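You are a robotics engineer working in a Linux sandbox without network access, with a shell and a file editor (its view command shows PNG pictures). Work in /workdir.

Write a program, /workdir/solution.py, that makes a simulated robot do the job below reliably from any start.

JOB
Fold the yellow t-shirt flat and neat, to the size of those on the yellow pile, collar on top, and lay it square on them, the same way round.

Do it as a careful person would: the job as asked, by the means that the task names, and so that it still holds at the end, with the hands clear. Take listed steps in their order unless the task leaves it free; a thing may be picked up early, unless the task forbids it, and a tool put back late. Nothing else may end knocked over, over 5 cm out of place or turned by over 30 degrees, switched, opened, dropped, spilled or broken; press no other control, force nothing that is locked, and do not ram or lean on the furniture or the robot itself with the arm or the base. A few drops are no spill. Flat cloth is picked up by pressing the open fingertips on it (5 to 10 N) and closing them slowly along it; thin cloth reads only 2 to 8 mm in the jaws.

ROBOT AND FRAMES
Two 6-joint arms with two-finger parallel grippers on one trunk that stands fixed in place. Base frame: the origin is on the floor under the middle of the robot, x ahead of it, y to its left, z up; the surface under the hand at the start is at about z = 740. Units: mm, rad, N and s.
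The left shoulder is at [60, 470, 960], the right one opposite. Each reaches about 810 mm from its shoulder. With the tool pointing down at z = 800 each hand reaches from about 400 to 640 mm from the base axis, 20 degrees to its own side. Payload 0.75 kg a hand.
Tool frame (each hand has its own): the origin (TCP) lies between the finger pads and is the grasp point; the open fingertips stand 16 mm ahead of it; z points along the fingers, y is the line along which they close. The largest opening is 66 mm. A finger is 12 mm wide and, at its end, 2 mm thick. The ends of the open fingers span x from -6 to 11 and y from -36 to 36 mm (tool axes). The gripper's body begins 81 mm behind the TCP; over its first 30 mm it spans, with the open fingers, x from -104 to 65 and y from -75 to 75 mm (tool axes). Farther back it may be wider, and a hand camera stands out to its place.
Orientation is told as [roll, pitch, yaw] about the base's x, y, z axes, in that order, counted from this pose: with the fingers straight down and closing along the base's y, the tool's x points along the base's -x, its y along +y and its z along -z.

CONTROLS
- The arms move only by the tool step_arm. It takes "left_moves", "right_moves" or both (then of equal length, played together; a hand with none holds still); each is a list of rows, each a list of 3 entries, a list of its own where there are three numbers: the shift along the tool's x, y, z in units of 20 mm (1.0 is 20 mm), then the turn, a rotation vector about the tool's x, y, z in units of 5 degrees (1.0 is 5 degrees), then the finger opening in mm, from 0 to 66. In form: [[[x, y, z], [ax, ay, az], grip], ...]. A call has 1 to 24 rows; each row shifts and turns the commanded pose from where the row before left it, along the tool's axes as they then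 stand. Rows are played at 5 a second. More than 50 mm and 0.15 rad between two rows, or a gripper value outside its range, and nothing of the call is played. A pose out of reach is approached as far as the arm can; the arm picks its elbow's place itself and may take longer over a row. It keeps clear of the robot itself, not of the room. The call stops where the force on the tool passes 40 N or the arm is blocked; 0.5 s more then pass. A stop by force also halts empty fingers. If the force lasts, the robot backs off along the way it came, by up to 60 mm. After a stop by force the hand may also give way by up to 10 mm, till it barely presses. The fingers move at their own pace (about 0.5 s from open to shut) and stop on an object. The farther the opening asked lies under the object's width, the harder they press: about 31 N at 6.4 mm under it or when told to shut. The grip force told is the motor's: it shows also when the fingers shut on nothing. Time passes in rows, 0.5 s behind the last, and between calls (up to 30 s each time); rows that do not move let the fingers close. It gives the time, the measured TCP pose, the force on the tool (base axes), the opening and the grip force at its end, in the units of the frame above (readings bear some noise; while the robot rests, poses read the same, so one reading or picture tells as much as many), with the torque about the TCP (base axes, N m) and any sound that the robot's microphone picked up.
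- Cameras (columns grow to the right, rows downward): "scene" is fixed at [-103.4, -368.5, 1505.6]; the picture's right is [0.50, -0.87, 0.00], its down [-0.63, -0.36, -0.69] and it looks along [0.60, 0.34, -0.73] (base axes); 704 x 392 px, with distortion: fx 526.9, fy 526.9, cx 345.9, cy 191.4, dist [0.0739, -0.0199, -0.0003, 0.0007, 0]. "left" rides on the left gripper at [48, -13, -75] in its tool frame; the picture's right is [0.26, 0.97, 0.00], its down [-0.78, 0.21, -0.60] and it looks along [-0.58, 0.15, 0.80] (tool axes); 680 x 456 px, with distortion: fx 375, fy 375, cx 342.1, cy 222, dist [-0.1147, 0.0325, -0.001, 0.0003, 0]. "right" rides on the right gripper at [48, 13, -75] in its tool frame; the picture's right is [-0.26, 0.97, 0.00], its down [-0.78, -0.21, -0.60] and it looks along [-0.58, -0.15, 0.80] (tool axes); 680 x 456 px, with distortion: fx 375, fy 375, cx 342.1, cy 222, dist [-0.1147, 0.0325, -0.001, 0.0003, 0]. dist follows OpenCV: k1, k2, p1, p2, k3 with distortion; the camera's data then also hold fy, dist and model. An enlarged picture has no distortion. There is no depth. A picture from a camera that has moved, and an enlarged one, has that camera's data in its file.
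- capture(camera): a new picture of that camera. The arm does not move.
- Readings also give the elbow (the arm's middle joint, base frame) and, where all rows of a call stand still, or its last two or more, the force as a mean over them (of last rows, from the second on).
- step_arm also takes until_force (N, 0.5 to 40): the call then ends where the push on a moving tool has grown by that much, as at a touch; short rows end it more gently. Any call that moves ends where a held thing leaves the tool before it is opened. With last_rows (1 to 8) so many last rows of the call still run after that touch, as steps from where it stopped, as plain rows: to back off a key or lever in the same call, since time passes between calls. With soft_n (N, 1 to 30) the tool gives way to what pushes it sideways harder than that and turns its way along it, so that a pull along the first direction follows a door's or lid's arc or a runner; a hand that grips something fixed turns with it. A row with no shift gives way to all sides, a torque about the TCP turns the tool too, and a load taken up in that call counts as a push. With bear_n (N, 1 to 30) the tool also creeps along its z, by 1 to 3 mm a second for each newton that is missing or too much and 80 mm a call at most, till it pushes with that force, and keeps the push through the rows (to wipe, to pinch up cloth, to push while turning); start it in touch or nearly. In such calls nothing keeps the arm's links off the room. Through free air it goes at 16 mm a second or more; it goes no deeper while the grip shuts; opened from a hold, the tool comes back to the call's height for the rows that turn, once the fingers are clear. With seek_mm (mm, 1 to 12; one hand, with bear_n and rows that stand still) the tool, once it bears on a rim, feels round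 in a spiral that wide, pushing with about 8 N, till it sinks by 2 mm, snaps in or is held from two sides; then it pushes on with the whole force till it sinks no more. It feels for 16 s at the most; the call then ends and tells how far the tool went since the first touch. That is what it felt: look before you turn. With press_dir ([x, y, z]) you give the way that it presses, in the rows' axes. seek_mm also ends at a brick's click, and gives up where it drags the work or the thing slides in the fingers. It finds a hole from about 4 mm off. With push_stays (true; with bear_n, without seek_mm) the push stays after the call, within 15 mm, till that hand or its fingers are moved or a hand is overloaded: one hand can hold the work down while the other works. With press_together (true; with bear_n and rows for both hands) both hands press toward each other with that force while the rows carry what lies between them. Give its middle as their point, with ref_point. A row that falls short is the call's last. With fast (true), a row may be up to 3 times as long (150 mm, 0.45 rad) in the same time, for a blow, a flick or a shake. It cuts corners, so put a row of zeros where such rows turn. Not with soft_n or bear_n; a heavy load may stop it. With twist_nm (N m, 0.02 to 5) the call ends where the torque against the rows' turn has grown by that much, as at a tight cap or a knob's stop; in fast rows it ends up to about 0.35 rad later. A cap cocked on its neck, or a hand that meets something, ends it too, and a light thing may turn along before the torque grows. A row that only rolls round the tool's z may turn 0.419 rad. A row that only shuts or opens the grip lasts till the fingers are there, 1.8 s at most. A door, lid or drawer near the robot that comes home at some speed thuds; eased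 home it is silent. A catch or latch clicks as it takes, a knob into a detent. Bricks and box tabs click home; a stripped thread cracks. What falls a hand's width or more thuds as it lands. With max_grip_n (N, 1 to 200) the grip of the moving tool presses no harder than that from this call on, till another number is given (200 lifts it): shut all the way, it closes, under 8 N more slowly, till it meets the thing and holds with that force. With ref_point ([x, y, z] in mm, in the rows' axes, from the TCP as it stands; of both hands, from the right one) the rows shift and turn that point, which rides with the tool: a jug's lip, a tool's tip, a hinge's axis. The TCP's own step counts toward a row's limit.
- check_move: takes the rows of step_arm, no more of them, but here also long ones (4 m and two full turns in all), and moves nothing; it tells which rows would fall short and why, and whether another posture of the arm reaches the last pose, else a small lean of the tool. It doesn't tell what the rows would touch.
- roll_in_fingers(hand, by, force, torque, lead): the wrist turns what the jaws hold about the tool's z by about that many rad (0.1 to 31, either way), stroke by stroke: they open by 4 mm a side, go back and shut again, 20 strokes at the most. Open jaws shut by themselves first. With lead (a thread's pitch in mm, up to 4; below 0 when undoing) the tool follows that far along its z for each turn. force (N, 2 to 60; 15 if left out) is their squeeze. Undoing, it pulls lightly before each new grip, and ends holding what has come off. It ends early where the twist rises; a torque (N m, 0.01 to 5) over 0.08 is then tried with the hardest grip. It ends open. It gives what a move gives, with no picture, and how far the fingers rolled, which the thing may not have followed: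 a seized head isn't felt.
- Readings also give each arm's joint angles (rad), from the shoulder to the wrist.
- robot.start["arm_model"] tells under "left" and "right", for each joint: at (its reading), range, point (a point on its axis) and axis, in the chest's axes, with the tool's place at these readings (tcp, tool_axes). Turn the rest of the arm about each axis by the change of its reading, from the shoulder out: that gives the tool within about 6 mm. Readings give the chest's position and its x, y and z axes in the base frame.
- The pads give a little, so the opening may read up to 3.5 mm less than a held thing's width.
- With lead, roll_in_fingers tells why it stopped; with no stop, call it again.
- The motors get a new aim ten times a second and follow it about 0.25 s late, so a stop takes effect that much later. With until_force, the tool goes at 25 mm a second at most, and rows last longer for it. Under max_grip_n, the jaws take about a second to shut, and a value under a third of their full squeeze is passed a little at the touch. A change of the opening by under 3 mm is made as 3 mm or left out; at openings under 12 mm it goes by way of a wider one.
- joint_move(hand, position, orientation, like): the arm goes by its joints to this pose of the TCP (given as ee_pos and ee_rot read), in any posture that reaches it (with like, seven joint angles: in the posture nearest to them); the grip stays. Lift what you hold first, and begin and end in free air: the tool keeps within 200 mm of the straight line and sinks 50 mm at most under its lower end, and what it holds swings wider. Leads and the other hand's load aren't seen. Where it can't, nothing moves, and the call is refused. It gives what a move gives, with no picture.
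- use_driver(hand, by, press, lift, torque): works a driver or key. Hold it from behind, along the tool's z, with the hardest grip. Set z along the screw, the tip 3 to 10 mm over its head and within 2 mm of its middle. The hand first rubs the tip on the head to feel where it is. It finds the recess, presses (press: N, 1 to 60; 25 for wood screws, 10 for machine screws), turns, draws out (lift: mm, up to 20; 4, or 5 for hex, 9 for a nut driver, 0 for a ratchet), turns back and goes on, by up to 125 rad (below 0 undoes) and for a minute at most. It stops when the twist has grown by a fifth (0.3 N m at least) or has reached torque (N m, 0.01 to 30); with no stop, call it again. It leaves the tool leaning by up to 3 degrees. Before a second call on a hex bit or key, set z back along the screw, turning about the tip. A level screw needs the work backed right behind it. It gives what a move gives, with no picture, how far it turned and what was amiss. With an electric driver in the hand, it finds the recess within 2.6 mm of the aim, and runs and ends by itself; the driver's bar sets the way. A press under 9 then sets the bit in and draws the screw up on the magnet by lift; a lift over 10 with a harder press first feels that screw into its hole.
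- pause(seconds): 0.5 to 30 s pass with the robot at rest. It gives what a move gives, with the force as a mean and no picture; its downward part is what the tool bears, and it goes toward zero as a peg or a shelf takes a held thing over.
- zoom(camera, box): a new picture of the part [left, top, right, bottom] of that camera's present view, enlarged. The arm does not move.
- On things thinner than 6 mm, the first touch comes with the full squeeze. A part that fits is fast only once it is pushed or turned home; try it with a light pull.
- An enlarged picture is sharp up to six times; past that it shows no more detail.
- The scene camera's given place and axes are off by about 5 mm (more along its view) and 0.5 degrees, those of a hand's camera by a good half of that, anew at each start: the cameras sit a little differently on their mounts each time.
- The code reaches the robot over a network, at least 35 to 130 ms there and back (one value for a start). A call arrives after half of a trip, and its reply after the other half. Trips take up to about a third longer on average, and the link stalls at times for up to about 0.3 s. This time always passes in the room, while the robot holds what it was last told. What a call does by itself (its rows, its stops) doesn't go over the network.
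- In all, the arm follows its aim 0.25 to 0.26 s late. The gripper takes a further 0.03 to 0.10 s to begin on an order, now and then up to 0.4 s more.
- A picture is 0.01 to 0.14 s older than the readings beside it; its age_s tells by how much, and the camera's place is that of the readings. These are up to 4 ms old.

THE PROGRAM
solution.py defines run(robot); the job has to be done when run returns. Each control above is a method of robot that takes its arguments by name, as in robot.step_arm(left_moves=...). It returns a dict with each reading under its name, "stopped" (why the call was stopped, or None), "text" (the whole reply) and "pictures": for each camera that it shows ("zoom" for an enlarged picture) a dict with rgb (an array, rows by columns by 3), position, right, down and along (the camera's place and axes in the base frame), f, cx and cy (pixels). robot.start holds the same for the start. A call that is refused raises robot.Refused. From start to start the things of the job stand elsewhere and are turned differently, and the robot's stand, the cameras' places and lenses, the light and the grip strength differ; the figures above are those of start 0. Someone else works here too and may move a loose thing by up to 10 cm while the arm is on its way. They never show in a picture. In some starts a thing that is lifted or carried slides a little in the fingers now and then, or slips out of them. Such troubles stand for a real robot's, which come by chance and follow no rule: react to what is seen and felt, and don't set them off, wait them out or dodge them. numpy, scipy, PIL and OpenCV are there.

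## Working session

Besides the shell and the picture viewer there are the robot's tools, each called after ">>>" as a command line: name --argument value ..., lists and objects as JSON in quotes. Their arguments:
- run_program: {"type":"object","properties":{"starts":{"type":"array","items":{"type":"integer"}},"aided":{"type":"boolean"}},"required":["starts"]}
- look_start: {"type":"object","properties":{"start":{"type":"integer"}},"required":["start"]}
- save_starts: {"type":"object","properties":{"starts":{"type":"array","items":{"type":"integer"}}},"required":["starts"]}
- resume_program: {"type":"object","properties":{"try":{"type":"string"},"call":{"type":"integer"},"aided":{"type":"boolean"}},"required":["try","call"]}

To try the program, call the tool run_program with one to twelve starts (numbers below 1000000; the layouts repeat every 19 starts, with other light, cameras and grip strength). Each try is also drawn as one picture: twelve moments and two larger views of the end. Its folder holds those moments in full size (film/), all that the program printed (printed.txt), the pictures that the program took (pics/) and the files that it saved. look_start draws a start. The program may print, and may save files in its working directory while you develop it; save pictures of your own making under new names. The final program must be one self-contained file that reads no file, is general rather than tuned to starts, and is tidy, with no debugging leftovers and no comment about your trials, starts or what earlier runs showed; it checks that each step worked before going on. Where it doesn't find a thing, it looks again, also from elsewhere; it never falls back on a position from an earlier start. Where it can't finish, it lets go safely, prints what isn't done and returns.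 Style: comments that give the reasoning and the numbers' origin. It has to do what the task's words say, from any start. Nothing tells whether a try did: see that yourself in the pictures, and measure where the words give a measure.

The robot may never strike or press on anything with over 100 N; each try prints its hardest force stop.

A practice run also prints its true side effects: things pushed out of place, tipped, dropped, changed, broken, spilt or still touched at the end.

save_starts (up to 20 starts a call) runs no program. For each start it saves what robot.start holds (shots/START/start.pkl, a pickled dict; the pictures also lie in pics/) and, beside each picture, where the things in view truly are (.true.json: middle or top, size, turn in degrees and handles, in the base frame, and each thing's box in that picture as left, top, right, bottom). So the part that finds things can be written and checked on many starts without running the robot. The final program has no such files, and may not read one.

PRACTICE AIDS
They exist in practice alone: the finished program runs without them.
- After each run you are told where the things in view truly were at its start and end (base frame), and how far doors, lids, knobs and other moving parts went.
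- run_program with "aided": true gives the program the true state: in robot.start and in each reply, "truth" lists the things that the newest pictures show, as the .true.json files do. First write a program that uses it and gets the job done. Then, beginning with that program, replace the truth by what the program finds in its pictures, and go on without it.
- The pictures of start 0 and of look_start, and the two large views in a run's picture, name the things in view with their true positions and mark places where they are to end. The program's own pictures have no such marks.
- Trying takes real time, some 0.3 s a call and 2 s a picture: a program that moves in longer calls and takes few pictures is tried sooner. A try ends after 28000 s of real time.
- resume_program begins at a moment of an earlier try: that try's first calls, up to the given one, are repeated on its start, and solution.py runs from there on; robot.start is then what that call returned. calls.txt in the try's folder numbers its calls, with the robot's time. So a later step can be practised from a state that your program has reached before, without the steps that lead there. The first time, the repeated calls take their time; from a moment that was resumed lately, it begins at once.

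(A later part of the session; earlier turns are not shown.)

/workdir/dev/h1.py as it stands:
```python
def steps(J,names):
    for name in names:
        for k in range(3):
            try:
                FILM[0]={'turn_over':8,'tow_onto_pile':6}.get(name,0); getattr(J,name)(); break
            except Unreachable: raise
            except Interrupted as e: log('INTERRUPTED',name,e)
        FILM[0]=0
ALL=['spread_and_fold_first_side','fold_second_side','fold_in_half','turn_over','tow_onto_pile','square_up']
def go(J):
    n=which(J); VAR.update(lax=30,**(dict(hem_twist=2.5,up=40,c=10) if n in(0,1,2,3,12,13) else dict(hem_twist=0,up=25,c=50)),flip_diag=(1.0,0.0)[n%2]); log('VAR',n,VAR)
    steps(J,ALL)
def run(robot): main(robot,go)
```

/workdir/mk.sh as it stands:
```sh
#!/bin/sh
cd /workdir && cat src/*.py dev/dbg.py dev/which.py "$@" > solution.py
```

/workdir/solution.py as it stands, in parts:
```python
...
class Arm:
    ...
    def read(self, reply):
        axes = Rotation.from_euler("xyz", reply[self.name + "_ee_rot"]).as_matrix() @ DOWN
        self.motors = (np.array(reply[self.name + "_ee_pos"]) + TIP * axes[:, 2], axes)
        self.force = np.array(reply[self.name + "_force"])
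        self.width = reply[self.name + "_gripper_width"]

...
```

```bash
cd /workdir && cat src/a_motion.py
```

```text
import itertools
from dataclasses import dataclass

import cv2
import numpy as np
from scipy import ndimage
from scipy.interpolate import BPoly
from scipy.optimize import least_squares
from scipy.spatial import cKDTree
from scipy.spatial.transform import Rotation

HANDS = ("left", "right")
TABLE_Z = 740.0   # the work surface, from the task
TIP = 16.0        # the fingertips stand this far ahead of the TCP
OPEN = 66.0
AHEAD, LEFT, UP = np.eye(3)
DOWN = np.diag([-1.0, 1.0, -1.0])   # tool axes at roll = pitch = yaw = 0


class GiveUp(Exception):
    """The job cannot be finished; the message says what is not done."""


class Interrupted(Exception):
    """A step failed in a way that a new look may mend."""


class Unreachable(Interrupted):
    """No safe way was found for a move; nothing of it has been played."""


class Untidy(Exception):
    """The shirt is not as the last step should have left it: it must be folded anew."""


def require(condition, complaint):
    if not condition:
        raise Untidy(complaint)


# ---------------------------------------------------------------- geometry

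def length(v):
    return np.linalg.norm(v, axis=-1)


def unit(v):
    v = np.asarray(v, float)
    return v / np.maximum(length(v), 1e-9)[..., None]


def heading(v):
    return np.arctan2(v[..., 1], v[..., 0])


def direction(angle):
    return np.stack([np.cos(angle), np.sin(angle)], -1)


def across(v):
    """The plane vector v, turned a quarter to the left."""
    return np.stack([-v[..., 1], v[..., 0]], -1)


def wrap(angle, period=2 * np.pi):
    return (angle + period / 2) % period - period / 2


def above(xy, height):
    return np.array([xy[0], xy[1], TABLE_Z + height])


def turn(rotvecs):
    rotvecs = np.asarray(rotvecs, float)
    return Rotation.from_rotvec(rotvecs.reshape(-1, 3)).as_matrix().reshape(rotvecs.shape + (3,))


def about(axis, angles):
    return turn(np.multiply.outer(angles, axis))


def rotvec(matrix):
    return Rotation.from_matrix(matrix).as_rotvec()


def tool_axes(yaw, lean=0.0, tilt=0.0):
    """Fingers down, then swung toward the yaw (lean) and to its left (tilt).

    Leaning keeps the closing line level; tilting does not.
    """
    swing = np.multiply.outer(tilt, AHEAD) - np.multiply.outer(lean, LEFT)
    return about(UP, yaw) @ turn(swing) @ DOWN


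def between(first, second, share):
    return (first[0] + share * (second[0] - first[0]),
            first[1] @ turn(share * rotvec(first[1].T @ second[1])))


def dotted(line, spacing=8.0):
    """Evenly spaced points along a line of corners."""
    return np.concatenate([np.linspace(a, b, int(length(np.subtract(b, a)) / spacing) + 1, endpoint=False)
                           for a, b in zip(line, line[1:])])


@dataclass
class Frame:
    """Plane axes of a garment: toward its collar and to the left of that."""

    origin: np.ndarray
    up: np.ndarray
    size: np.ndarray = None   # length and width, where it is a rectangle round the origin

    @property
    def axes(self):
        return np.array([self.up, across(self.up)])

    def place(self, point, side=1):
        return self.origin + self.way(point, side)

    def way(self, vector, side=1):
        return np.multiply(vector, (1, side)) @ self.axes

    def local(self, points):
        return (points - self.origin) @ self.axes.T

    def corners(self):
        return self.place(self.size / 2 * [(1, 1), (1, -1), (-1, -1), (-1, 1)])

    def outside(self, points):
        """How far points lie beyond the rectangle's edges; below zero within."""
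        return (np.abs(self.local(points)) - self.size / 2).max(axis=-1)


# -------------------------------------------------------------------- arms

class Arm:
    """One arm. A pose is (point between the fingertips, tool axes).

    The six angles are base yaw, upper arm's pitch from the vertical, elbow
    bend, forearm roll, wrist bend and tool roll. The true angles are the
    motors' angles plus `offset`, which the calibration finds. The methods
    take whole arrays of poses as well.
    """

    # The joint ranges of arm_model in these angles, less a margin for sag.
    # Elbow and wrist stay bent, so they never pass through a singularity.
    LOW = np.array([-2.0, -1.0, 0.38, -2.9, 0.25, -2.95])
    HIGH = np.array([2.0, 1.38, 2.7, 2.9, 2.14, 2.95])

    # Balls that cover the hand, as (x, y, z from the fingertips, radius):
    # fingers, both ends of their rail, motor, camera, palm and wrist.
    HAND_BALLS = np.array([(0, 0, -45, 28), (0, 50, -112, 36), (0, -50, -112, 36), (-80, 0, -115, 40),
                           (48, 0, -95, 22), (0, 0, -165, 38), (0, 0, -216, 38)], float)
    FOREARM_BALLS = np.array([0.17, 0.35, 0.55, 0.77, 1.0])   # from wrist to elbow
    RADII = np.r_[HAND_BALLS[:, 3], np.full(len(FOREARM_BALLS), 33)]

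    def __init__(self, name, start):
        model = start["arm_model"][name]
        points = np.array(model["point"] + [model["tcp"]]) + start["chest position"]
        shoulder, elbow, wrist, tcp = points[[1, 3, 5, 7]]
        self.name = name
        self.side = np.sign(shoulder[1])
        self.shoulder = shoulder
        self.upper = length(elbow - shoulder)
        self.fore = length(wrist - elbow)
        self.hand = length(tcp - wrist) + TIP
        self.offset = np.zeros(6)
        self.mount = np.zeros(6)   # the camera's turn and shift on the tool
        self.grip = OPEN
        self.read(start)
        self.sent = self.motors    # the pose that the next row starts from
        # High up before its own shoulder, the hand is out of the other's way.
        self.rest = (above((370, 400 * self.side), 420), tool_axes(-0.2 * self.side, 0.3))

    def read(self, reply):
        axes = Rotation.from_euler("xyz", reply[self.name + "_ee_rot"]).as_matrix() @ DOWN
        self.motors = (np.array(reply[self.name + "_ee_pos"]) + TIP * axes[:, 2], axes)
        self.force = np.array(reply[self.name + "_force"])
        self.width = reply[self.name + "_gripper_width"]

    def angles(self, pose):
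        tip, axes = pose
        wrist = tip - self.hand * axes[..., 2] - self.shoulder
        a, b, c = self.upper, self.fore, length(wrist)
        bend = np.pi - np.arccos(np.clip((a * a + b * b - c * c) / (2 * a * b), -1, 1))
        pitch = np.arccos(wrist[..., 2] / c) - np.arccos(np.clip((a * a + c * c - b * b) / (2 * a * c), -1, 1))
        forearm = about(UP, heading(wrist)) @ about(LEFT, pitch + bend - np.pi / 2)
        m = forearm.swapaxes(-1, -2) @ (axes[..., ::-1] * [1, 1, -1])
        return np.stack([heading(wrist), pitch, bend, np.arctan2(m[..., 1, 0], -m[..., 2, 0]),
                         np.arccos(np.clip(m[..., 0, 0], -1, 1)), np.arctan2(m[..., 0, 1], m[..., 0, 2])], -1)

    def elbow(self, q):
        return self.shoulder + self.upper * (about(UP, q[..., 0]) @ about(LEFT, q[..., 1]))[..., 2]

    def pose(self, q):
        forearm = about(UP, q[..., 0]) @ about(LEFT, q[..., 1] + q[..., 2] - np.pi / 2)
        m = forearm @ about(AHEAD, q[..., 3]) @ about(LEFT, q[..., 4]) @ about(AHEAD, q[..., 5])
        return self.elbow(q) + self.fore * forearm[..., 0] + self.hand * m[..., 0], m[..., ::-1] * [-1, 1, 1]

    def to_true(self, pose):
        return self.pose(self.angles(pose) + self.offset)

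    def to_motors(self, pose):
        """The pose to command; one that would lock the elbow straight is drawn in."""
        tip, axes = pose
        wrist = tip - self.hand * axes[:, 2] - self.shoulder
        excess = max(length(wrist) - (self.upper + self.fore) * np.cos(0.3 / 2), 0)
        return self.pose(self.angles((tip - excess * unit(wrist), axes)) - self.offset)

    def allows(self, q, margin=0.0):
        q = q - self.offset
        return np.all((q > self.LOW + margin) & (q < self.HIGH - margin), axis=-1)

    def reaches(self, pose):
        return self.allows(self.angles(pose))

    def balls(self, q):
        tip, axes = self.pose(q)
        hand = tip[..., None, :] + self.HAND_BALLS[:, :3] @ axes.swapaxes(-1, -2)
        wrist = hand[..., -1:, :]
        forearm = wrist + self.FOREARM_BALLS[:, None] * (self.elbow(q)[..., None, :] - wrist)
        return np.concatenate([hand, forearm], -2)

    @property
    def aim(self):
        return self.to_true(self.sent)

    @property
    def actual(self):
        return self.to_true(self.motors)

    @property
    def holds(self):
        # Empty jaws shut to 0; the thinnest cloth reads about 2 mm.
        return self.grip == 0 and self.width > 0.6


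def gap(balls, others):
    """The least distance between the surfaces of two arms."""
    centres = length(balls[..., :, None, :] - others[..., None, :, :])
    return (centres - Arm.RADII[:, None] - Arm.RADII).min(axis=(-1, -2))


@dataclass
class Room:
    """The table's edges and the pile. Until they are seen, only high moves are made."""

    near: float = 200.0
    left: float = 180.0
    right: float = -580.0
    pile: Frame = None
    pile_height: float = 0.0

    def ground(self, xy, margin):
        """The pile's height where it lies within the margin, sloping off to the table's."""
        return np.clip(self.pile_height + margin - self.pile.outside(xy), 0, self.pile_height) if self.pile else 0

    def clearance(self, balls):
        x, y, z = np.moveaxis(balls, -1, 0)
        height = z - TABLE_Z
        table = height - self.ground(balls[..., :2], Arm.RADII / 2)
        table[..., 0] = np.inf   # the fingers may touch it
        # A bench 140 mm higher begins just beyond the left edge, a wall beyond
        # the right one; the robot's own base plate ends at x = 170, 100 mm up.
        bench = np.hypot(np.maximum(self.left + 15 - y, 0), np.maximum(height - 145, 0))
        plate = np.hypot(np.maximum(x - 170, 0), np.maximum(height - 100, 0))
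        return (np.minimum.reduce([table, bench, plate, y - self.right]) - Arm.RADII).min(axis=-1)


@dataclass
class Station:
    """A place on the way of held cloth."""

    tips: list               # (x, y, height over the table) for each holding hand
    twist: object = 0.0      # the turn about the vertical since the pinch, of all hands or of each
    lean: tuple = (0, 0)     # where the fingers should swing from the vertical, rad
    care: float = 0.1        # how much that lean matters
    step: float = 45.0       # mm a row on the way here


class Motion:
    """Plans moves clear of the room and of the other arm, and plays them."""

    MARGIN = 10.0   # mm; an arm comes to rest up to a centimetre off its command
    SWINGS = np.radians([(lean, tilt) for lean in range(-90, 91, 10) for tilt in range(-90, 91, 10)
                         if np.hypot(lean, tilt) < 95])

    def __init__(self, robot):
        self.robot = robot
        self.room = Room()
        self.arms = [Arm(name, robot.start) for name in HANDS]

    def other(self, arm):
        return self.arms[arm is self.arms[0]]

    def play(self, rows, fast=False):
        """Play rows of {arm: (true pose, opening)}; an arm left out holds still."""
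        moves = {arm: [] for arm in self.arms}
        for row in rows:
            goals = {arm: arm.to_motors(row[arm][0]) if arm in row else arm.sent for arm in self.arms}
            steps = {arm: (tip - arm.sent[0] - TIP * (axes - arm.sent[1])[:, 2], rotvec(arm.sent[1].T @ axes))
                     for arm, (tip, axes) in goals.items()}
            # A row may take 50 mm and 0.15 rad, a fast one three times that.
            size = max(max(length(shift) / 49.5, length(twist) / 0.148) for shift, twist in steps.values())
            count = max(1, int(np.ceil(size / (3 if fast else 1))))
            for arm, (shift, twist) in steps.items():
                arm.grip = float(row[arm][1]) if arm in row else arm.grip
                for i in range(count):
                    axes = arm.sent[1] @ turn(twist * i / count)
                    moves[arm].append([(axes.T @ shift / count / 20).tolist(),
                                       (np.degrees(twist) / count / 5).tolist(), arm.grip])
                arm.sent = goals[arm]
        for i in range(0, len(moves[self.arms[0]]), 24):
            self.call({arm.name + "_moves": moves[arm][i:i + 24] for arm in self.arms}, fast)

    def call(self, moves, fast):
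        try:
            reply = self.robot.step_arm(fast=fast, **moves)
            trouble = reply["stopped"] or ("out of reach" in reply["text"] and "a pose was out of reach")
        except self.robot.Refused as refusal:
            reply, trouble = self.robot.pause(seconds=0.5), str(refusal)
        for arm in self.arms:
            arm.read(reply)
            if trouble:   # the remaining rows were not played: go on from where the arms are
                arm.sent = arm.motors
        if trouble:
            raise Interrupted(trouble)

    @staticmethod
    def line(starts, goals, grip, step=45.0, fast=False):
        """Rows along straight lines between poses, about `step` mm each."""
        count = max(max(length(goals[arm][0] - starts[arm][0]) / step,
                        length(rotvec(starts[arm][1].T @ goals[arm][1])) / (0.3 if fast else 0.13))
                    for arm in goals)
        shares = np.linspace(0, 1, max(1, int(np.ceil(count - 0.05))) + 1)[1:]
        return [{arm: (between(starts[arm], goals[arm], share), grip) for arm in goals} for share in shares]

    def swing(self, goals, grips=None):
        """Move empty hands through free air, by way of their rest if need be."""
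        now = {arm: arm.angles(arm.aim) for arm in self.arms}
        end = {**now, **{arm: arm.angles(pose) for arm, pose in goals.items()}}
        rest = {arm: arm.angles(arm.rest) for arm in self.arms}
        routes = [[now, end]]
        routes += [[now, {**now, arm: end[arm]}, end] for arm in self.arms]
        routes += [[now, {**now, arm: rest[arm]}, {**end, arm: rest[arm]}, end] for arm in self.arms]
        routes += [[now, rest, end]]
        for route in routes:
            legs = [self.joint_path(a, b) for a, b in zip(route, route[1:])]
            paths = {arm: np.concatenate([[now[arm]]] + [leg[arm] for leg in legs]) for arm in self.arms}
            left, right = (arm.balls(paths[arm]) for arm in self.arms)
            room = np.minimum.reduce([gap(left, right), self.room.clearance(left), self.room.clearance(right)])
            # Fast rows cut corners, so they get twice the margin where their ends allow it.
            if room.min() >= min(2 * self.MARGIN, room[0] - 2, room[-1] - 2):
                rows = [{arm: (arm.pose(paths[arm][i]), (grips or {}).get(arm, arm.grip)) for arm in self.arms}
                        for i in range(1, len(room))]
                return self.play(rows + [{}], fast=True)
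        raise Unreachable("no free way for the hands")

    @staticmethod
    def joint_path(first, last):
        """Joint angles row by row, with the fingertips kept from dipping."""
        pace = np.array([0.14, 0.14, 0.18, 0.3, 0.25, 0.35])   # rad a row; slower where heavy
        count = max(2, int(np.ceil(max(np.max(np.abs(last[arm] - first[arm]) / pace) for arm in first))))
        paths = {}
        for arm in first:
            q = np.linspace(first[arm], last[arm], count + 1)
            tips, axes = arm.pose(q)
            tips[:, 2] = np.maximum(tips[:, 2], min(tips[0, 2], tips[-1, 2]))
            raised = arm.angles((tips, axes))
            paths[arm] = np.where(arm.allows(raised)[:, None], raised, q)[1:]
        return paths

    def plan(self, arms, closings, stations):
        """Poses of the holding hands at each station; the first is the pinch.

        The hands are planned one after the other, each keeping clear of what
        is known of the other one, and then once more with both known.
        """
        tips = np.array([station.tips for station in stations], float) + TABLE_Z * UP
        balls = {arm: np.tile(arm.balls(arm.angles(arm.rest)), (len(stations), 1, 1)) for arm in self.arms}
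        for i, arm in enumerate(arms):   # to begin with, a hand is a column over its fingers
            balls[arm] = tips[:, i, None] + np.linspace(45, 170, len(Arm.RADII))[:, None] * UP
        twists = np.array([np.broadcast_to(station.twist, len(arms)) for station in stations])
        plans, costs = {}, {}
        for i, arm in (list(enumerate(arms)) * 2)[:2 * len(arms) - 1]:
            costs[arm], plans[arm] = self.plan_hand(arm, tips[:, i], heading(closings[i]) + twists[:, i],
                                                    stations, balls[self.other(arm)])
            balls[arm] = arm.balls(plans[arm])
        return [{arm: arm.pose(plans[arm][i]) for arm in arms} for i in range(len(stations))], sum(costs.values())

    def plan_hand(self, arm, tips, closings, stations, others):
        """The cheapest joint angles along the stations, by dynamic programming.

        What costs: closing off the wanted line, leaning off the wanted way,
        and joint travel. The yaw follows the cloth, so as not to wring it.
        """
        wishes = np.array([station.lean for station in stations], float)
        cares = np.array([station.care for station in stations])
        best = (np.inf, None)
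        for off, flip in itertools.product(np.radians([0, 15, -15, 30, -30, 45, -45, 65, -65, 90]), (0, np.pi)):
            if 3 * off ** 2 >= best[0]:
                break
            yaws = closings + np.pi / 2 + flip + off
            axes = about(UP, yaws)[:, None] @ tool_axes(0.0, *self.SWINGS.T)
            q = arm.angles((tips[:, None], axes))
            free = arm.allows(q, 0.03)
            # Both fingers must meet the cloth, and there must be reach left to press.
            free[0] &= (self.SWINGS[:, 1] == 0) & (np.abs(self.SWINGS[:, 0]) < 0.9)
            free[0] &= arm.reaches((tips[0] - 12 * UP, axes[0])) & arm.reaches((tips[0] + 80 * UP, axes[0]))
            if not free.any(axis=1).all():
                continue
            balls = arm.balls(q[free])
            free[free] = np.minimum(self.room.clearance(balls), gap(balls, others[np.nonzero(free)[0]])) > self.MARGIN
            ahead = direction(yaws)[:, None]
            swings = self.SWINGS[:, :1] * ahead + self.SWINGS[:, 1:] * across(ahead)
            cost = np.where(free, cares[:, None] * length(swings - wishes[:, None]) ** 2, np.inf)
            total, back = cost[0] + 3 * off ** 2, []
            for i in range(1, len(stations)):
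                travel = length(q[i][:, None] - q[i - 1])
                span = max(length(tips[i] - tips[i - 1]), 30) / 100
                options = total + np.where(travel < 1.3, 0.2 * travel ** 2 / span, np.inf)
                back.append(options.argmin(axis=1))
                total = options.min(axis=1) + cost[i]
            if total.min() < best[0]:
                choice = [total.argmin()]
                for links in reversed(back):
                    choice.insert(0, links[choice[0]])
                best = (total.min(), q[np.arange(len(stations)), choice])
        if best[1] is None:
            raise Unreachable(f"the {arm.name} hand cannot follow the cloth's way")
        return best


def subdivide(stations, spacing=70.0):
    """Stations close enough that straight moves between them stay in reach."""
    dense = stations[:1]
    for a, b in zip(stations, stations[1:]):
        first, last = np.array(a.tips, float), np.array(b.tips, float)
        twist = np.subtract(b.twist, a.twist)
        count = int(np.ceil(max(length(last - first).max() / max(2 * b.step, spacing), np.abs(twist).max() / 0.4)))
        for share in np.arange(1, count) / max(count, 1):
            lean = (1 - share) * np.array(a.lean) + share * np.array(b.lean)
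            dense.append(Station(first + share * (last - first), a.twist + share * twist,
                                 lean, min(a.care, b.care), b.step))
        dense.append(b)
    return dense
```

```bash
cd /workdir && cat src/b_camera.py src/c_top.py src/d_shirt.py; ./mk.sh dev/h1.py; python3 -c "import ast;ast.parse(open('solution.py').read())"; tail -5 solution.py
```

```text
# ----------------------------------------------------------------- cameras

class View:
    """A picture, with its lens and the place that it was taken from."""

    def __init__(self, picture, arm=None):
        self.rgb = np.ascontiguousarray(picture["rgb"], np.uint8)
        self.lens = np.array([[picture["f"], 0, picture["cx"]],
                              [0, picture.get("fy", picture["f"]), picture["cy"]], [0, 0, 1]])
        self.dist = np.array(picture.get("dist", np.zeros(5)), float)
        self.position = np.array(picture["position"], float)
        self.axes = np.column_stack([picture["right"], picture["down"], picture["along"]])
        self.arm = arm
        if arm:
            tip, axes = arm.motors
            self.angles = arm.angles(arm.motors)
            self.on_tool = (axes.T @ (self.position - tip), axes.T @ self.axes)
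            self.correct()

    def correct(self):
        """Place a hand camera by its arm's present calibration."""
        arm = self.arm
        tip, axes = arm.pose(self.angles + arm.offset)
        self.position = tip + axes @ (self.on_tool[0] + arm.mount[3:])
        self.axes = axes @ turn(arm.mount[:3]) @ self.on_tool[1]

    def pixels(self, points):
        local = ((points - self.position) @ self.axes).astype(np.float32)
        depth = np.maximum(local[..., 2], 1)
        x, y = np.clip(local[..., 0] / depth, -3, 3), np.clip(local[..., 1] / depth, -3, 3)
        k1, k2, p1, p2, k3 = self.dist.tolist()
        r2 = x * x + y * y
        gain = 1 + r2 * (k1 + r2 * (k2 + r2 * k3))
        bent = np.stack([x * gain + 2 * p1 * x * y + p2 * (r2 + 2 * x * x),
                         y * gain + 2 * p2 * x * y + p1 * (r2 + 2 * y * y)], -1)
        bent[r2 > 2] = 9   # far outside the picture the lens formula folds back
        return (bent * self.lens.diagonal()[:2] + self.lens[:2, 2]).astype(np.float32)

    def sample(self, image, points):
        """The values of an image of this view where a grid of points shows."""
        return cv2.remap(image, self.pixels(points), None, cv2.INTER_LINEAR)

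    def colours(self):
        """Masks of the yellow cloth, of its red print and of the bare table."""
        smooth = cv2.GaussianBlur(self.rgb, (0, 0), 0.8).astype(np.float32)
        _, sat, val = cv2.split(cv2.cvtColor(smooth, cv2.COLOR_RGB2HSV))
        # The table is the bright grey thing in view: it gives the white balance.
        grey = sat < max(0.3, np.percentile(sat, 5) + 0.01)
        white = np.median(smooth[grey & (val >= np.percentile(val[grey], 75))], axis=0)
        hue, sat, val = cv2.split(cv2.cvtColor(smooth / np.maximum(white, 1), cv2.COLOR_RGB2HSV))
        yellow = (hue > 39) & (hue < 66) & (sat > 0.42) & (val > 0.2)   # wood lies below hue 39
        red = ((hue < 22) | (hue > 345)) & (sat > 0.5) & (val > 0.35)
        return yellow, red, (sat < 0.25) & (val > 0.6)

    def weave(self):
        """The cloth's fine pattern at an even contrast, stacked on its mask."""
        yellow, red, _ = self.colours()
        mask = cv2.morphologyEx(np.float32(yellow | red), cv2.MORPH_CLOSE, np.ones((9, 9)))
        mask = cv2.erode(mask, np.ones((3, 3)))

        def blur(image, sigma):
            return cv2.GaussianBlur(image * mask, (0, 0), sigma) / (cv2.GaussianBlur(mask, (0, 0), sigma) + 1e-6)

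        light = np.log(np.float32(self.rgb[..., :2]).mean(2) + 5)
        detail = blur(light, 0.7) - blur(light, 2.5)
        return np.dstack([mask * detail / np.sqrt(blur(detail ** 2, 2.5) + 1e-6), mask])


def grid(low, high, cell, z):
    """Points of a level plane; rows run along x and columns along y."""
    x, y = np.meshgrid(np.arange(low[0], high[0], cell), np.arange(low[1], high[1], cell), indexing="ij")
    return np.stack([x, y, np.full(x.shape, z)], -1).astype(float)


def camera_pose(arm, eye, target, yaw):
    """The pose whose camera sees the target between the open fingers.

    The camera is at eye, or as much nearer to the shoulder as reach demands.
    """
    lens = np.array([48, -13 * arm.side, -75 - TIP])   # from the task's camera data
    sight = unit([-0.55, 0.15 * arm.side, 0.82])
    rough = tool_axes(yaw, -0.6)
    for retreat in range(0, 240, 10):
        place = eye + retreat * unit(arm.shoulder - eye)
        now, wanted = rough @ sight, unit(target - place)
        axes = about(unit(np.cross(now, wanted)), np.arccos(np.clip(now @ wanted, -1, 1))) @ rough
        if arm.allows(arm.angles((place - axes @ lens, axes)), 0.03):
            return place - axes @ lens, axes
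    return None


def cloth_features(view):
    """SIFT features of the cloth's weave and print, and the rays to them.

    They are found in a top view, which makes far-apart views look alike.
    """
    points = grid((150, -660), (720, 240), 1.0, TABLE_Z + 35)
    yellow, red, _ = view.colours()
    mask = cv2.morphologyEx(view.sample(np.uint8(yellow | red), points), cv2.MORPH_CLOSE, np.ones((15, 15)))
    sift = cv2.SIFT_create(1200, contrastThreshold=0.005)
    keys, descriptors = sift.detectAndCompute(view.sample(view.rgb, points)[..., 1],
                                              cv2.erode(mask, np.ones((7, 7))))
    places = points[0, 0] + np.array([(k.pt[1], k.pt[0], 0) for k in keys]).reshape(-1, 3)
    rays = (places - view.position) @ view.axes
    return places[:, :2], descriptors, rays / np.linalg.norm(rays, axis=1, keepdims=True)


def match_views(views):
    """Rows of (view i, view j, ray in i, ray in j) for features seen twice."""
    features = [cloth_features(view) for view in views]
    matches = []
    for (i, a), (j, b) in itertools.combinations(enumerate(features), 2):
        if min(len(a[0]), len(b[0])) < 10:
            continue
        pairs = np.array([(m.queryIdx, m.trainIdx) for m, second in cv2.BFMatcher().knnMatch(a[1], b[1], 2)
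                          if m.distance < 0.72 * second.distance])
        if len(pairs) < 8:
            continue
        _, agree = cv2.estimateAffine2D(a[0][pairs[:, 0]], b[0][pairs[:, 1]], ransacReprojThreshold=6)
        pairs = pairs[agree.ravel() > 0]
        if len(pairs) >= 8:
            matches += [(i, j, a[2][m], b[2][n]) for m, n in pairs[::1 + len(pairs) // 25]]
    return matches


def fit_offsets(arms, views):
    """Set the joint offsets so that rays to the same feature meet.

    Returns the share of features whose rays then meet within 1.5 pixels.
    """
    matches = match_views(views)
    if sum(views[i].arm is not views[j].arm for i, j, _, _ in matches) < 30:
        return 0.0
    first, second, rays1, rays2 = (np.array(column) for column in zip(*matches))
    # Expected sizes: the wrist bears the task's 2 to 6 degrees, the long links
    # only its "some millimetres"; a camera's mount is off 0.3 degrees and 3 mm.
    spread = np.r_[np.radians([1, 0.5, 0.5, 3, 3, 3, 0.25, 0.25, 0.25]), 2, 2, 2]

    def misses(x):
        for arm, values in zip(arms, x.reshape(2, -1) * spread):
            arm.offset, arm.mount = values[:6], values[6:]
        for view in views:
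            view.correct()
        eyes, axes = np.array([v.position for v in views]), np.array([v.axes for v in views])
        u = np.einsum("nij,nj->ni", axes[first], rays1)
        v = np.einsum("nij,nj->ni", axes[second], rays2)
        base = eyes[second] - eyes[first]
        scale = np.sqrt((np.cross(base, u) ** 2 + np.cross(base, v) ** 2).sum(1)) + 1e-6
        return views[0].lens[0, 0] * (np.cross(u, v) * base).sum(1) / scale

    def residuals(x, knee):
        r = misses(x)   # beyond the knee, false matches count less and less
        return np.r_[0.5 * r / (1 + (r / knee) ** 2) ** 0.3, x]

    x = np.zeros(2 * len(spread))
    for knee in (10, 1):
        x = least_squares(residuals, x, args=(knee,), max_nfev=12).x
    return np.mean(np.abs(misses(x)) < 1.5)


def calibration_poses(arm, target):
    """Views of the target that between them work every joint of the arm."""
    # The camera's place from the target (ahead, to the arm's side, up) and
    # the hand's yaw from the arm's own heading.
    stations = [(-20, 170, 300, 0), (80, 130, 260, 70), (0, 20, 330, 120), (-40, 60, 450, 95),
                (60, 30, 250, 10), (100, 200, 330, -60), (-50, 40, 260, -80), (30, 100, 480, -135)]
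    poses = []
    for ahead, aside, up, yaw in stations:
        eye = target + [ahead, aside * arm.side, up]
        eye[:2] = np.clip(eye[:2], (300, -330), (560, 250))   # clear of the trunk and the walls
        poses.append(camera_pose(arm, eye, target, heading(eye - arm.shoulder) + arm.side * np.radians(yaw)))
    return [pose for pose in poses if pose]

# ---------------------------------------------------------------- top view

CELL = 2.0                             # mm; about the hand cameras' resolution
MAP_LOW = np.array([80.0, -740.0])     # the map spans all that the arms reach
MAP_HIGH = np.array([860.0, 340.0])
MAP = grid(MAP_LOW, MAP_HIGH, CELL, TABLE_Z)


def to_cells(xy):
    """Base-frame points as (column, row) of the map."""
    return ((np.asarray(xy) - MAP_LOW) / CELL)[..., ::-1]


def to_mm(cells):
    return np.asarray(cells, float)[..., ::-1] * CELL + MAP_LOW


def disc(radius):
    size = 2 * int(round(radius / CELL)) + 1
    return cv2.getStructuringElement(cv2.MORPH_ELLIPSE, (size, size))


def places(mask):
    return np.argwhere(mask) * CELL + MAP_LOW


def outline(mask):
    contours, _ = cv2.findContours(np.uint8(mask), cv2.RETR_EXTERNAL, cv2.CHAIN_APPROX_NONE)
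    return to_mm(max(contours, key=cv2.contourArea)[:, 0])


def pieces(mask, least_area):
    """The connected parts of a mask, the largest first."""
    labels, count = ndimage.label(mask)
    areas = np.bincount(labels.ravel(), minlength=count + 1) * CELL ** 2
    return [labels == i for i in np.argsort(-areas) if i and areas[i] >= least_area]


class TopView:
    """Several views merged on a level plane."""

    def __init__(self, views, height=3.0):
        self.views = views
        points = MAP + height * UP
        votes = sum(np.float32(view.sample(np.float32(np.dstack(view.colours())), points) > 0.5)
                    for view in views)
        yellow, red, table = votes.transpose(2, 0, 1)
        # Raised cloth hides table behind it, so one sight of bare table decides.
        cloth = cv2.morphologyEx(np.uint8((yellow + red > 0) & (table == 0)), cv2.MORPH_CLOSE, disc(4))
        self.cloth = cv2.morphologyEx(np.uint8(ndimage.binary_fill_holes(cloth)), cv2.MORPH_OPEN, disc(2)) > 0
        self.red = self.cloth & (red > yellow)
        self.table = table > 0

    def table_edges(self):
        """The table's near x, left y and right y, from where it ends in the picture."""
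        surface = pieces(cv2.morphologyEx(np.uint8(self.table | self.cloth), cv2.MORPH_OPEN, disc(6)), 0)[0]
        x, y = places(surface).T
        near = [x[y == column].min() for column in np.arange(-200, 121, 20) if np.any(y == column)]
        left = [y[x == row].max() for row in np.arange(340, 641, 20) if np.any(x == row)]
        right = [y[x == row].min() for row in np.arange(380, 541, 20) if np.any(x == row)]
        return np.median(near), np.percentile(left, 20), np.percentile(right, 70)

    def relief(self, mask):
        """Heights of the cloth: at each cell, where the views' weave agrees best."""
        rows, columns = ndimage.find_objects(cv2.dilate(np.uint8(mask), disc(10)))[0]
        points = MAP[rows, columns]
        weaves = [view.weave() for view in self.views]
        levels, scores = np.arange(-15.0, 100.0, 3.0), []
        for level in levels:
            seen = np.array([view.sample(weave, points + level * UP) for view, weave in zip(self.views, weaves)])
            pairs = cv2.GaussianBlur(seen.sum(0) ** 2 - (seen ** 2).sum(0), (0, 0), 3)
            scores.append(pairs[..., 0] / (pairs[..., 1] + 0.5))
        scores = np.array(scores)
        peak = np.clip(scores.argmax(0), 1, len(levels) - 2)
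        below, top, over = (np.take_along_axis(scores, peak[None] + i, 0)[0] for i in (-1, 0, 1))
        fine = np.clip((over - below) / (2 * np.maximum(2 * top - below - over, 1e-6)), -1, 1)
        # Cells without a clear match take the height of the nearest that has one.
        nearest = ndimage.distance_transform_edt(top < 0.17, return_distances=False, return_indices=True)
        heights = np.zeros(mask.shape, np.float32)
        heights[rows, columns] = ndimage.median_filter((levels[peak] + 3 * fine)[tuple(nearest)], 7)
        return heights * mask


# --------------------------------------------------------------- the shirt

# The shirt lying flat, measured in top views, in mm from the middle of its
# hem: (toward the collar, to one side).
HEM = (0, 155)
ARMPIT = (250, 153)
CUFF = (243, 188)
SLEEVE = (322, 238)
SHOULDER = (390, 122)
NECK = (427, 53)
PRINT = (283, 0)      # the middle of the red print on its front
PRINT_AREA = 3950.0
HALF_SHAPE = np.array([(0, 0), HEM, ARMPIT, CUFF, SLEEVE, SHOULDER, (412, 68), NECK, (413, 25), (412, 0)], float)
SHAPE = np.concatenate([HALF_SHAPE, HALF_SHAPE[-2:0:-1] * (1, -1)])
FLAT_AREA = cv2.contourArea(np.float32(SHAPE))
ROLL = 3.0            # a fold is round: its edge lies this much short of its line


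class Cloth:
    """A garment as it is seen from above."""

    def __init__(self, mask, red, heights):
        self.mask = mask
        self.points = places(mask)
        self.heights = heights[mask]
        self.edge = outline(mask)
        self.near_edge = cKDTree(self.edge)
        self.centre = self.points.mean(0)
        self.area = len(self.points) * CELL ** 2
        self.red = places(red & mask)
        self.print_share = len(self.red) * CELL ** 2 / PRINT_AREA

    def tips(self):
        """The outline's corners: places with cloth on less than 40 % of their surroundings."""
        share = cv2.filter2D(np.float32(self.mask), -1, disc(24) / disc(24).sum())
        columns, rows = np.int32(to_cells(self.edge)).T
        share = ndimage.gaussian_filter1d(share[rows, columns], 1.5, mode="wrap")
        return self.edge[(share < 0.4) & (share == ndimage.minimum_filter1d(share, 25, mode="wrap"))]

    def inward(self, spot):
        return unit(self.points[length(self.points - spot) < 40].mean(0) - spot)

    def corner(self, spot, outward, within=45):
        """The outline's outermost point near a spot."""
        distances = length(self.edge - spot)
        near = self.edge[distances < max(within, distances.min() + 15)]
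        return near[near @ outward > (near @ outward).max() - 2].mean(0)

    def rim(self, start, outward, inset=0.0):
        """Where the line from start leaves the cloth for good, less an inset."""
        offsets = self.points - start
        on_line = np.abs(offsets @ across(outward)) < 5
        require(on_line.any(), "the shirt does not lie as expected")
        return start + ((offsets[on_line] @ outward).max() - inset) * outward

    def height_at(self, spot):
        return np.median(self.heights[np.argsort(length(self.points - spot))[:150]])

    def agreement(self, points):
        """How well points run along the outline, from 0 to 1."""
        return np.mean(1 / (1 + (self.near_edge.query(points)[0] / 14) ** 4))

    def box(self, hint):
        """The smallest rectangle round the cloth, with its up nearest to the hint."""
        centre, _, angle = cv2.minAreaRect(np.float32(self.edge))
        ups = direction(np.radians(angle + np.arange(0, 360, 90)))
        frame = Frame(np.array(centre), ups[np.argmax(ups @ hint)])
        frame.size = np.ptp(frame.local(self.edge), axis=0)
        return frame

    def flat_shape(self):
        """The frame in which the flat shape fits best, tried with each tip as a hem corner.

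        Folds only take cloth inside the flat shape, so cloth beyond it counts against a fit.
        """
        dots, best = dotted(np.r_[SHAPE, SHAPE[:1]]), (-np.inf, Frame(self.centre, LEFT[:2]))
        for tip, side, swing in itertools.product(self.tips(), (1, -1), (-0.2, 0.0, 0.2)):
            frame = Frame(tip, direction(heading(self.inward(tip)) + side * np.pi / 4 + swing))
            frame.origin = tip - frame.way(HEM, side)
            for reach in np.linspace(35, 12, 12):   # draw the shape toward the nearest outline points
                placed = frame.place(dots)
                distances, nearest = self.near_edge.query(placed)
                weights = 1 / (1 + (distances / reach) ** 4)
                pivot = np.average(placed, 0, weights)
                pulls, levers = self.edge[nearest] - placed, across(placed - pivot)
                twist = weights @ (pulls * levers).sum(1) / (weights @ length(levers) ** 2)
                frame = Frame(frame.origin + np.average(pulls, 0, weights) + twist * across(frame.origin - pivot),
                              direction(heading(frame.up) + twist))
            inside = cv2.fillPoly(np.zeros(self.mask.shape, np.uint8), [np.int32(to_cells(frame.place(SHAPE)))], 1)
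            score = self.agreement(frame.place(dots)) - 2 * np.mean(inside[self.mask] == 0)
            if self.print_share > 0.5:
                score += 0.15 * np.exp(-(length(frame.place(PRINT) - self.red.mean(0)) / 50) ** 2)
            best = max(best, (score, frame), key=lambda fit: fit[0])
        return best[1]
ALL=['spread_and_fold_first_side','fold_second_side','fold_in_half','turn_over','tow_onto_pile','square_up']
def go(J):
    n=which(J); VAR.update(lax=30,**(dict(hem_twist=2.5,up=40,c=10) if n in(0,1,2,3,12,13) else dict(hem_twist=0,up=25,c=50)),flip_diag=(1.0,0.0)[n%2]); log('VAR',n,VAR)
    steps(J,ALL)
def run(robot): main(robot,go)
```

>>> run_program --starts '[0,1,2,3,4,5,6,7,12,13,14,15]' --aided true

```text
start 0: the program ran to its end; ended at 52 s after 48 calls; force stops 0; side effects: none; picture: runs/023_start0/film.png
truly, at the start (base frame, mm): yellow t-shirt middle [341.0, -113.0, 762.0], its own corners (two of the hem, then the upper outer ends) [[285.0, -116.0, 743.0], [347.0, -109.0, 742.0], [348.0, -183.0, 741.0], [342.0, 10.0, 742.0]], the middle of its top edge [396.0, -97.0, 742.0], 22% lying open; folded yellow t-shirt middle [367.0, -454.0, 771.0], turned -87.0 degrees
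truly, at the end (base frame, mm): yellow t-shirt middle [341.0, -113.0, 762.0], its own corners (two of the hem, then the upper outer ends) [[285.0, -116.0, 743.0], [347.0, -109.0, 742.0], [348.0, -183.0, 741.0], [342.0, 10.0, 742.0]], the middle of its top edge [396.0, -97.0, 742.0], 22% lying open; carton leaflet middle [689.0, 550.0, 1001.0], turned -90.0 degrees
Interrupted("the pile's top was not made out")

start 1: the program ran to its end; ended at 223 s after 176 calls; force stops 0; side effects: none; picture: runs/023_start1/film.png
truly, at the start (base frame, mm): yellow t-shirt middle [435.0, -70.0, 762.0], its own corners (two of the hem, then the upper outer ends) [[385.0, -95.0, 743.0], [439.0, -64.0, 742.0], [469.0, -131.0, 741.0], [389.0, 44.0, 741.0]], the middle of its top edge [480.0, -34.0, 742.0], 22% lying open; folded yellow t-shirt middle [511.0, -392.0, 771.0], turned -117.0 degrees; folded yellow t-shirt middle [504.0, -394.0, 750.0], turned -120.0 degrees
truly, at the end (base frame, mm): yellow t-shirt middle [373.0, -4.0, 748.0], its own corners (two of the hem, then the upper outer ends) [[391.0, -230.0, 750.0], [352.0, -227.0, 748.0], [439.0, 105.0, 746.0], [364.0, 108.0, 754.0]], the middle of its top edge [366.0, 189.0, 742.0], 48% lying open; folded yellow t-shirt middle [511.0, -392.0, 771.0], turned -117.0 degrees
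truly, parts that move: fourth bench drawer slides from 0 (shut) to 360 (open) mm: 0 at the start, 0 to 0 on the way, 0 at the end
Looking again: stopped in row 2 (right hand): the held thing left the tool; the commanded pose is now the measured one.
Unreachable('the cloth is out of reach')

start 2: the program ran to its end; ended at 177 s after 134 calls; force stops 0; side effects: none; picture: runs/023_start2/film.png
truly, at the start (base frame, mm): yellow t-shirt middle [464.0, -106.0, 762.0], its own corners (two of the hem, then the upper outer ends) [[418.0, -136.0, 743.0], [467.0, -100.0, 742.0], [505.0, -163.0, 741.0], [404.0, 2.0, 742.0]], the middle of its top edge [505.0, -65.0, 742.0], 22% lying open; folded yellow t-shirt middle [388.0, -379.0, 771.0], turned -84.0 degrees
truly, at the end (base frame, mm): yellow t-shirt middle [362.0, -14.0, 748.0], its own corners (two of the hem, then the upper outer ends) [[386.0, -240.0, 760.0], [367.0, -236.0, 750.0], [418.0, 96.0, 759.0], [312.0, 80.0, 770.0]], the middle of its top edge [363.0, 182.0, 742.0], 46% lying open; folded yellow t-shirt middle [388.0, -379.0, 771.0], turned -84.0 degrees
truly, parts that move: fourth bench drawer slides from 0 (shut) to 360 (open) mm: 0 at the start, 0 to 0 on the way, 0 at the end
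Unreachable('the cloth is out of reach')

start 3: the program ran to its end; ended at 182 s after 135 calls; force stops 0; side effects: none; picture: runs/023_start3/film.png
truly, at the start (base frame, mm): yellow t-shirt middle [363.0, -165.0, 762.0], its own corners (two of the hem, then the upper outer ends) [[325.0, -205.0, 743.0], [365.0, -158.0, 742.0], [417.0, -210.0, 741.0], [280.0, -75.0, 742.0]], the middle of its top edge [393.0, -115.0, 742.0], 22% lying open; folded yellow t-shirt middle [459.0, -454.0, 771.0], turned -123.0 degrees; folded yellow t-shirt middle [452.0, -456.0, 750.0], turned -126.0 degrees
truly, at the end (base frame, mm): yellow t-shirt middle [369.0, -20.0, 748.0], its own corners (two of the hem, then the upper outer ends) [[392.0, -244.0, 752.0], [347.0, -244.0, 747.0], [432.0, 82.0, 758.0], [336.0, 79.0, 772.0]], the middle of its top edge [367.0, 178.0, 742.0], 47% lying open
truly, parts that move: fourth bench drawer slides from 0 (shut) to 360 (open) mm: 0 at the start, 0 to 0 on the way, 0 at the end
Unreachable('the cloth is out of reach')

start 4: the program ran to its end; ended at 49 s after 48 calls; force stops 0; side effects: none; picture: runs/023_start4/film.png
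truly, at the start (base frame, mm): yellow t-shirt middle [336.0, -91.0, 762.0], its own corners (two of the hem, then the upper outer ends) [[282.0, -102.0, 743.0], [342.0, -87.0, 742.0], [353.0, -159.0, 741.0], [322.0, 31.0, 742.0]], the middle of its top edge [389.0, -69.0, 742.0], 22% lying open; folded yellow t-shirt middle [343.0, -504.0, 771.0], turned -70.0 degrees; folded yellow t-shirt middle [346.0, -510.0, 750.0], turned -72.0 degrees
truly, at the end (base frame, mm): yellow t-shirt middle [336.0, -91.0, 762.0], its own corners (two of the hem, then the upper outer ends) [[282.0, -102.0, 743.0], [342.0, -87.0, 742.0], [353.0, -159.0, 741.0], [322.0, 31.0, 742.0]], the middle of its top edge [389.0, -69.0, 742.0], 22% lying open; carton leaflet middle [739.0, 500.0, 1001.0], turned -90.0 degrees
Interrupted("the pile's top was not made out")

start 5: the program ran to its end; ended at 258 s after 192 calls; force stops 0; side effects: none; picture: runs/023_start5/film.png
truly, at the start (base frame, mm): yellow t-shirt middle [458.0, -106.0, 762.0], its own corners (two of the hem, then the upper outer ends) [[420.0, -146.0, 743.0], [460.0, -99.0, 742.0], [512.0, -152.0, 741.0], [375.0, -15.0, 742.0]], the middle of its top edge [488.0, -57.0, 742.0], 22% lying open; folded yellow t-shirt middle [522.0, -367.0, 771.0], turned -103.0 degrees; folded yellow t-shirt middle [518.0, -378.0, 750.0], turned -106.0 degrees
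truly, at the end (base frame, mm): yellow t-shirt middle [349.0, -44.0, 752.0], its own corners (two of the hem, then the upper outer ends) [[463.0, 46.0, 752.0], [418.0, -195.0, 744.0], [436.0, -56.0, 744.0], [386.0, -47.0, 747.0]], the middle of its top edge [446.0, -45.0, 744.0], 31% lying open; folded yellow t-shirt middle [522.0, -367.0, 771.0], turned -103.0 degrees
truly, parts that move: fourth bench drawer slides from 0 (shut) to 360 (open) mm: 0 at the start, 0 to 0 on the way, 0 at the end
Untidy('the packet is not of the right size')

start 6: the program ran to its end; ended at 241 s after 199 calls; force stops 0; side effects: none; picture: runs/023_start6/film.png
truly, at the start (base frame, mm): yellow t-shirt middle [345.0, -165.0, 762.0], its own corners (two of the hem, then the upper outer ends) [[308.0, -206.0, 743.0], [346.0, -158.0, 742.0], [400.0, -208.0, 741.0], [258.0, -77.0, 742.0]], the middle of its top edge [372.0, -114.0, 742.0], 22% lying open; folded yellow t-shirt middle [487.0, -441.0, 771.0], turned -118.0 degrees; folded yellow t-shirt middle [480.0, -443.0, 750.0], turned -120.0 degrees
truly, at the end (base frame, mm): yellow t-shirt middle [431.0, -52.0, 745.0], its own corners (two of the hem, then the upper outer ends) [[236.0, -237.0, 749.0], [478.0, -271.0, 742.0], [564.0, -8.0, 741.0], [229.0, 116.0, 744.0]], the middle of its top edge [479.0, 132.0, 742.0], 89% lying open
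truly, parts that move: fourth bench drawer slides from 0 (shut) to 360 (open) mm: 0 at the start, 0 to 0 on the way, 0 at the end
Untidy('the shirt would not lie flat')

start 7: the program ran to its end; ended at 224 s after 196 calls; force stops 0; side effects: none; picture: runs/023_start7/film.png
truly, at the start (base frame, mm): yellow t-shirt middle [384.0, -96.0, 762.0], its own corners (two of the hem, then the upper outer ends) [[337.0, -125.0, 743.0], [387.0, -90.0, 742.0], [424.0, -154.0, 741.0], [327.0, 13.0, 742.0]], the middle of its top edge [425.0, -56.0, 742.0], 22% lying open; folded yellow t-shirt middle [462.0, -498.0, 771.0], turned -109.0 degrees; folded yellow t-shirt middle [457.0, -504.0, 750.0], turned -112.0 degrees
truly, at the end (base frame, mm): yellow t-shirt middle [438.0, -47.0, 744.0], its own corners (two of the hem, then the upper outer ends) [[239.0, -230.0, 751.0], [487.0, -244.0, 741.0], [562.0, 15.0, 741.0], [235.0, 118.0, 745.0]], the middle of its top edge [487.0, 139.0, 742.0], 89% lying open
truly, parts that move: fourth bench drawer slides from 0 (shut) to 360 (open) mm: 0 at the start, 0 to 0 on the way, 0 at the end
Untidy('the shirt would not lie flat')

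start 12: the program ran to its end; ended at 236 s after 208 calls; force stops 0; side effects: none; picture: runs/023_start12/film.png
truly, at the start (base frame, mm): yellow t-shirt middle [363.0, -113.0, 762.0], its own corners (two of the hem, then the upper outer ends) [[310.0, -129.0, 743.0], [368.0, -108.0, 742.0], [387.0, -179.0, 741.0], [336.0, 7.0, 742.0]], the middle of its top edge [414.0, -85.0, 742.0], 22% lying open; folded yellow t-shirt middle [346.0, -441.0, 771.0], turned -59.0 degrees; folded yellow t-shirt middle [348.0, -452.0, 750.0], turned -62.0 degrees
truly, at the end (base frame, mm): yellow t-shirt middle [430.0, -45.0, 746.0], its own corners (two of the hem, then the upper outer ends) [[230.0, -224.0, 752.0], [455.0, -208.0, 742.0], [586.0, -2.0, 741.0], [239.0, 126.0, 752.0]], the middle of its top edge [484.0, 132.0, 742.0], 85% lying open
truly, parts that move: fourth bench drawer slides from 0 (shut) to 360 (open) mm: 0 at the start, 0 to 0 on the way, 0 at the end
Untidy('the shirt would not lie flat')

start 13: the program ran to its end; ended at 240 s after 170 calls; force stops 0; side effects: none; picture: runs/023_start13/film.png
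truly, at the start (base frame, mm): yellow t-shirt middle [472.0, -122.0, 762.0], its own corners (two of the hem, then the upper outer ends) [[429.0, -156.0, 743.0], [475.0, -115.0, 742.0], [519.0, -174.0, 741.0], [402.0, -21.0, 742.0]], the middle of its top edge [508.0, -77.0, 742.0], 22% lying open; folded yellow t-shirt middle [529.0, -413.0, 771.0], turned -101.0 degrees; folded yellow t-shirt middle [526.0, -425.0, 750.0], turned -103.0 degrees
truly, at the end (base frame, mm): yellow t-shirt middle [357.0, -22.0, 747.0], its own corners (two of the hem, then the upper outer ends) [[383.0, -254.0, 759.0], [354.0, -232.0, 752.0], [430.0, 101.0, 753.0], [311.0, 71.0, 763.0]], the middle of its top edge [362.0, 174.0, 742.0], 46% lying open
truly, parts that move: fourth bench drawer slides from 0 (shut) to 360 (open) mm: 0 at the start, 0 to 0 on the way, 0 at the end
Unreachable('the cloth is out of reach')

start 14: the program ran to its end; ended at 264 s after 193 calls; force stops 0; side effects: none; picture: runs/023_start14/film.png
truly, at the start (base frame, mm): yellow t-shirt middle [439.0, -24.0, 762.0], its own corners (two of the hem, then the upper outer ends) [[384.0, -33.0, 743.0], [444.0, -20.0, 742.0], [453.0, -93.0, 741.0], [429.0, 98.0, 742.0]], the middle of its top edge [493.0, -3.0, 742.0], 22% lying open; folded yellow t-shirt middle [413.0, -460.0, 771.0], turned -84.0 degrees; folded yellow t-shirt middle [415.0, -465.0, 750.0], turned -86.0 degrees
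truly, at the end (base frame, mm): yellow t-shirt middle [498.0, -139.0, 754.0], its own corners (two of the hem, then the upper outer ends) [[516.0, -31.0, 741.0], [596.0, -195.0, 743.0], [625.0, -132.0, 741.0], [515.0, -113.0, 745.0]], the middle of its top edge [567.0, -60.0, 745.0], 34% lying open
truly, parts that move: fourth bench drawer slides from 0 (shut) to 360 (open) mm: 0 at the start, 0 to 0 on the way, 0 at the end
Untidy('the packet is not of the right size')

start 15: the program ran to its end; ended at 185 s after 152 calls; force stops 0; side effects: none; picture: runs/023_start15/film.png
truly, at the start (base frame, mm): yellow t-shirt middle [464.0, -120.0, 762.0], its own corners (two of the hem, then the upper outer ends) [[413.0, -142.0, 743.0], [469.0, -115.0, 742.0], [495.0, -183.0, 741.0], [425.0, -4.0, 742.0]], the middle of its top edge [511.0, -87.0, 742.0], 22% lying open; folded yellow t-shirt middle [484.0, -454.0, 771.0], turned -99.0 degrees; folded yellow t-shirt middle [481.0, -468.0, 750.0], turned -102.0 degrees
truly, at the end (base frame, mm): yellow t-shirt middle [391.0, -16.0, 745.0], its own corners (two of the hem, then the upper outer ends) [[507.0, -247.0, 742.0], [358.0, -241.0, 754.0], [437.0, 102.0, 747.0], [590.0, 92.0, 743.0]], the middle of its top edge [352.0, 179.0, 742.0], 72% lying open
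truly, parts that move: fourth bench drawer slides from 0 (shut) to 360 (open) mm: 0 at the start, 0 to 0 on the way, 0 at the end
Untidy('the strip is not of the right size')
```

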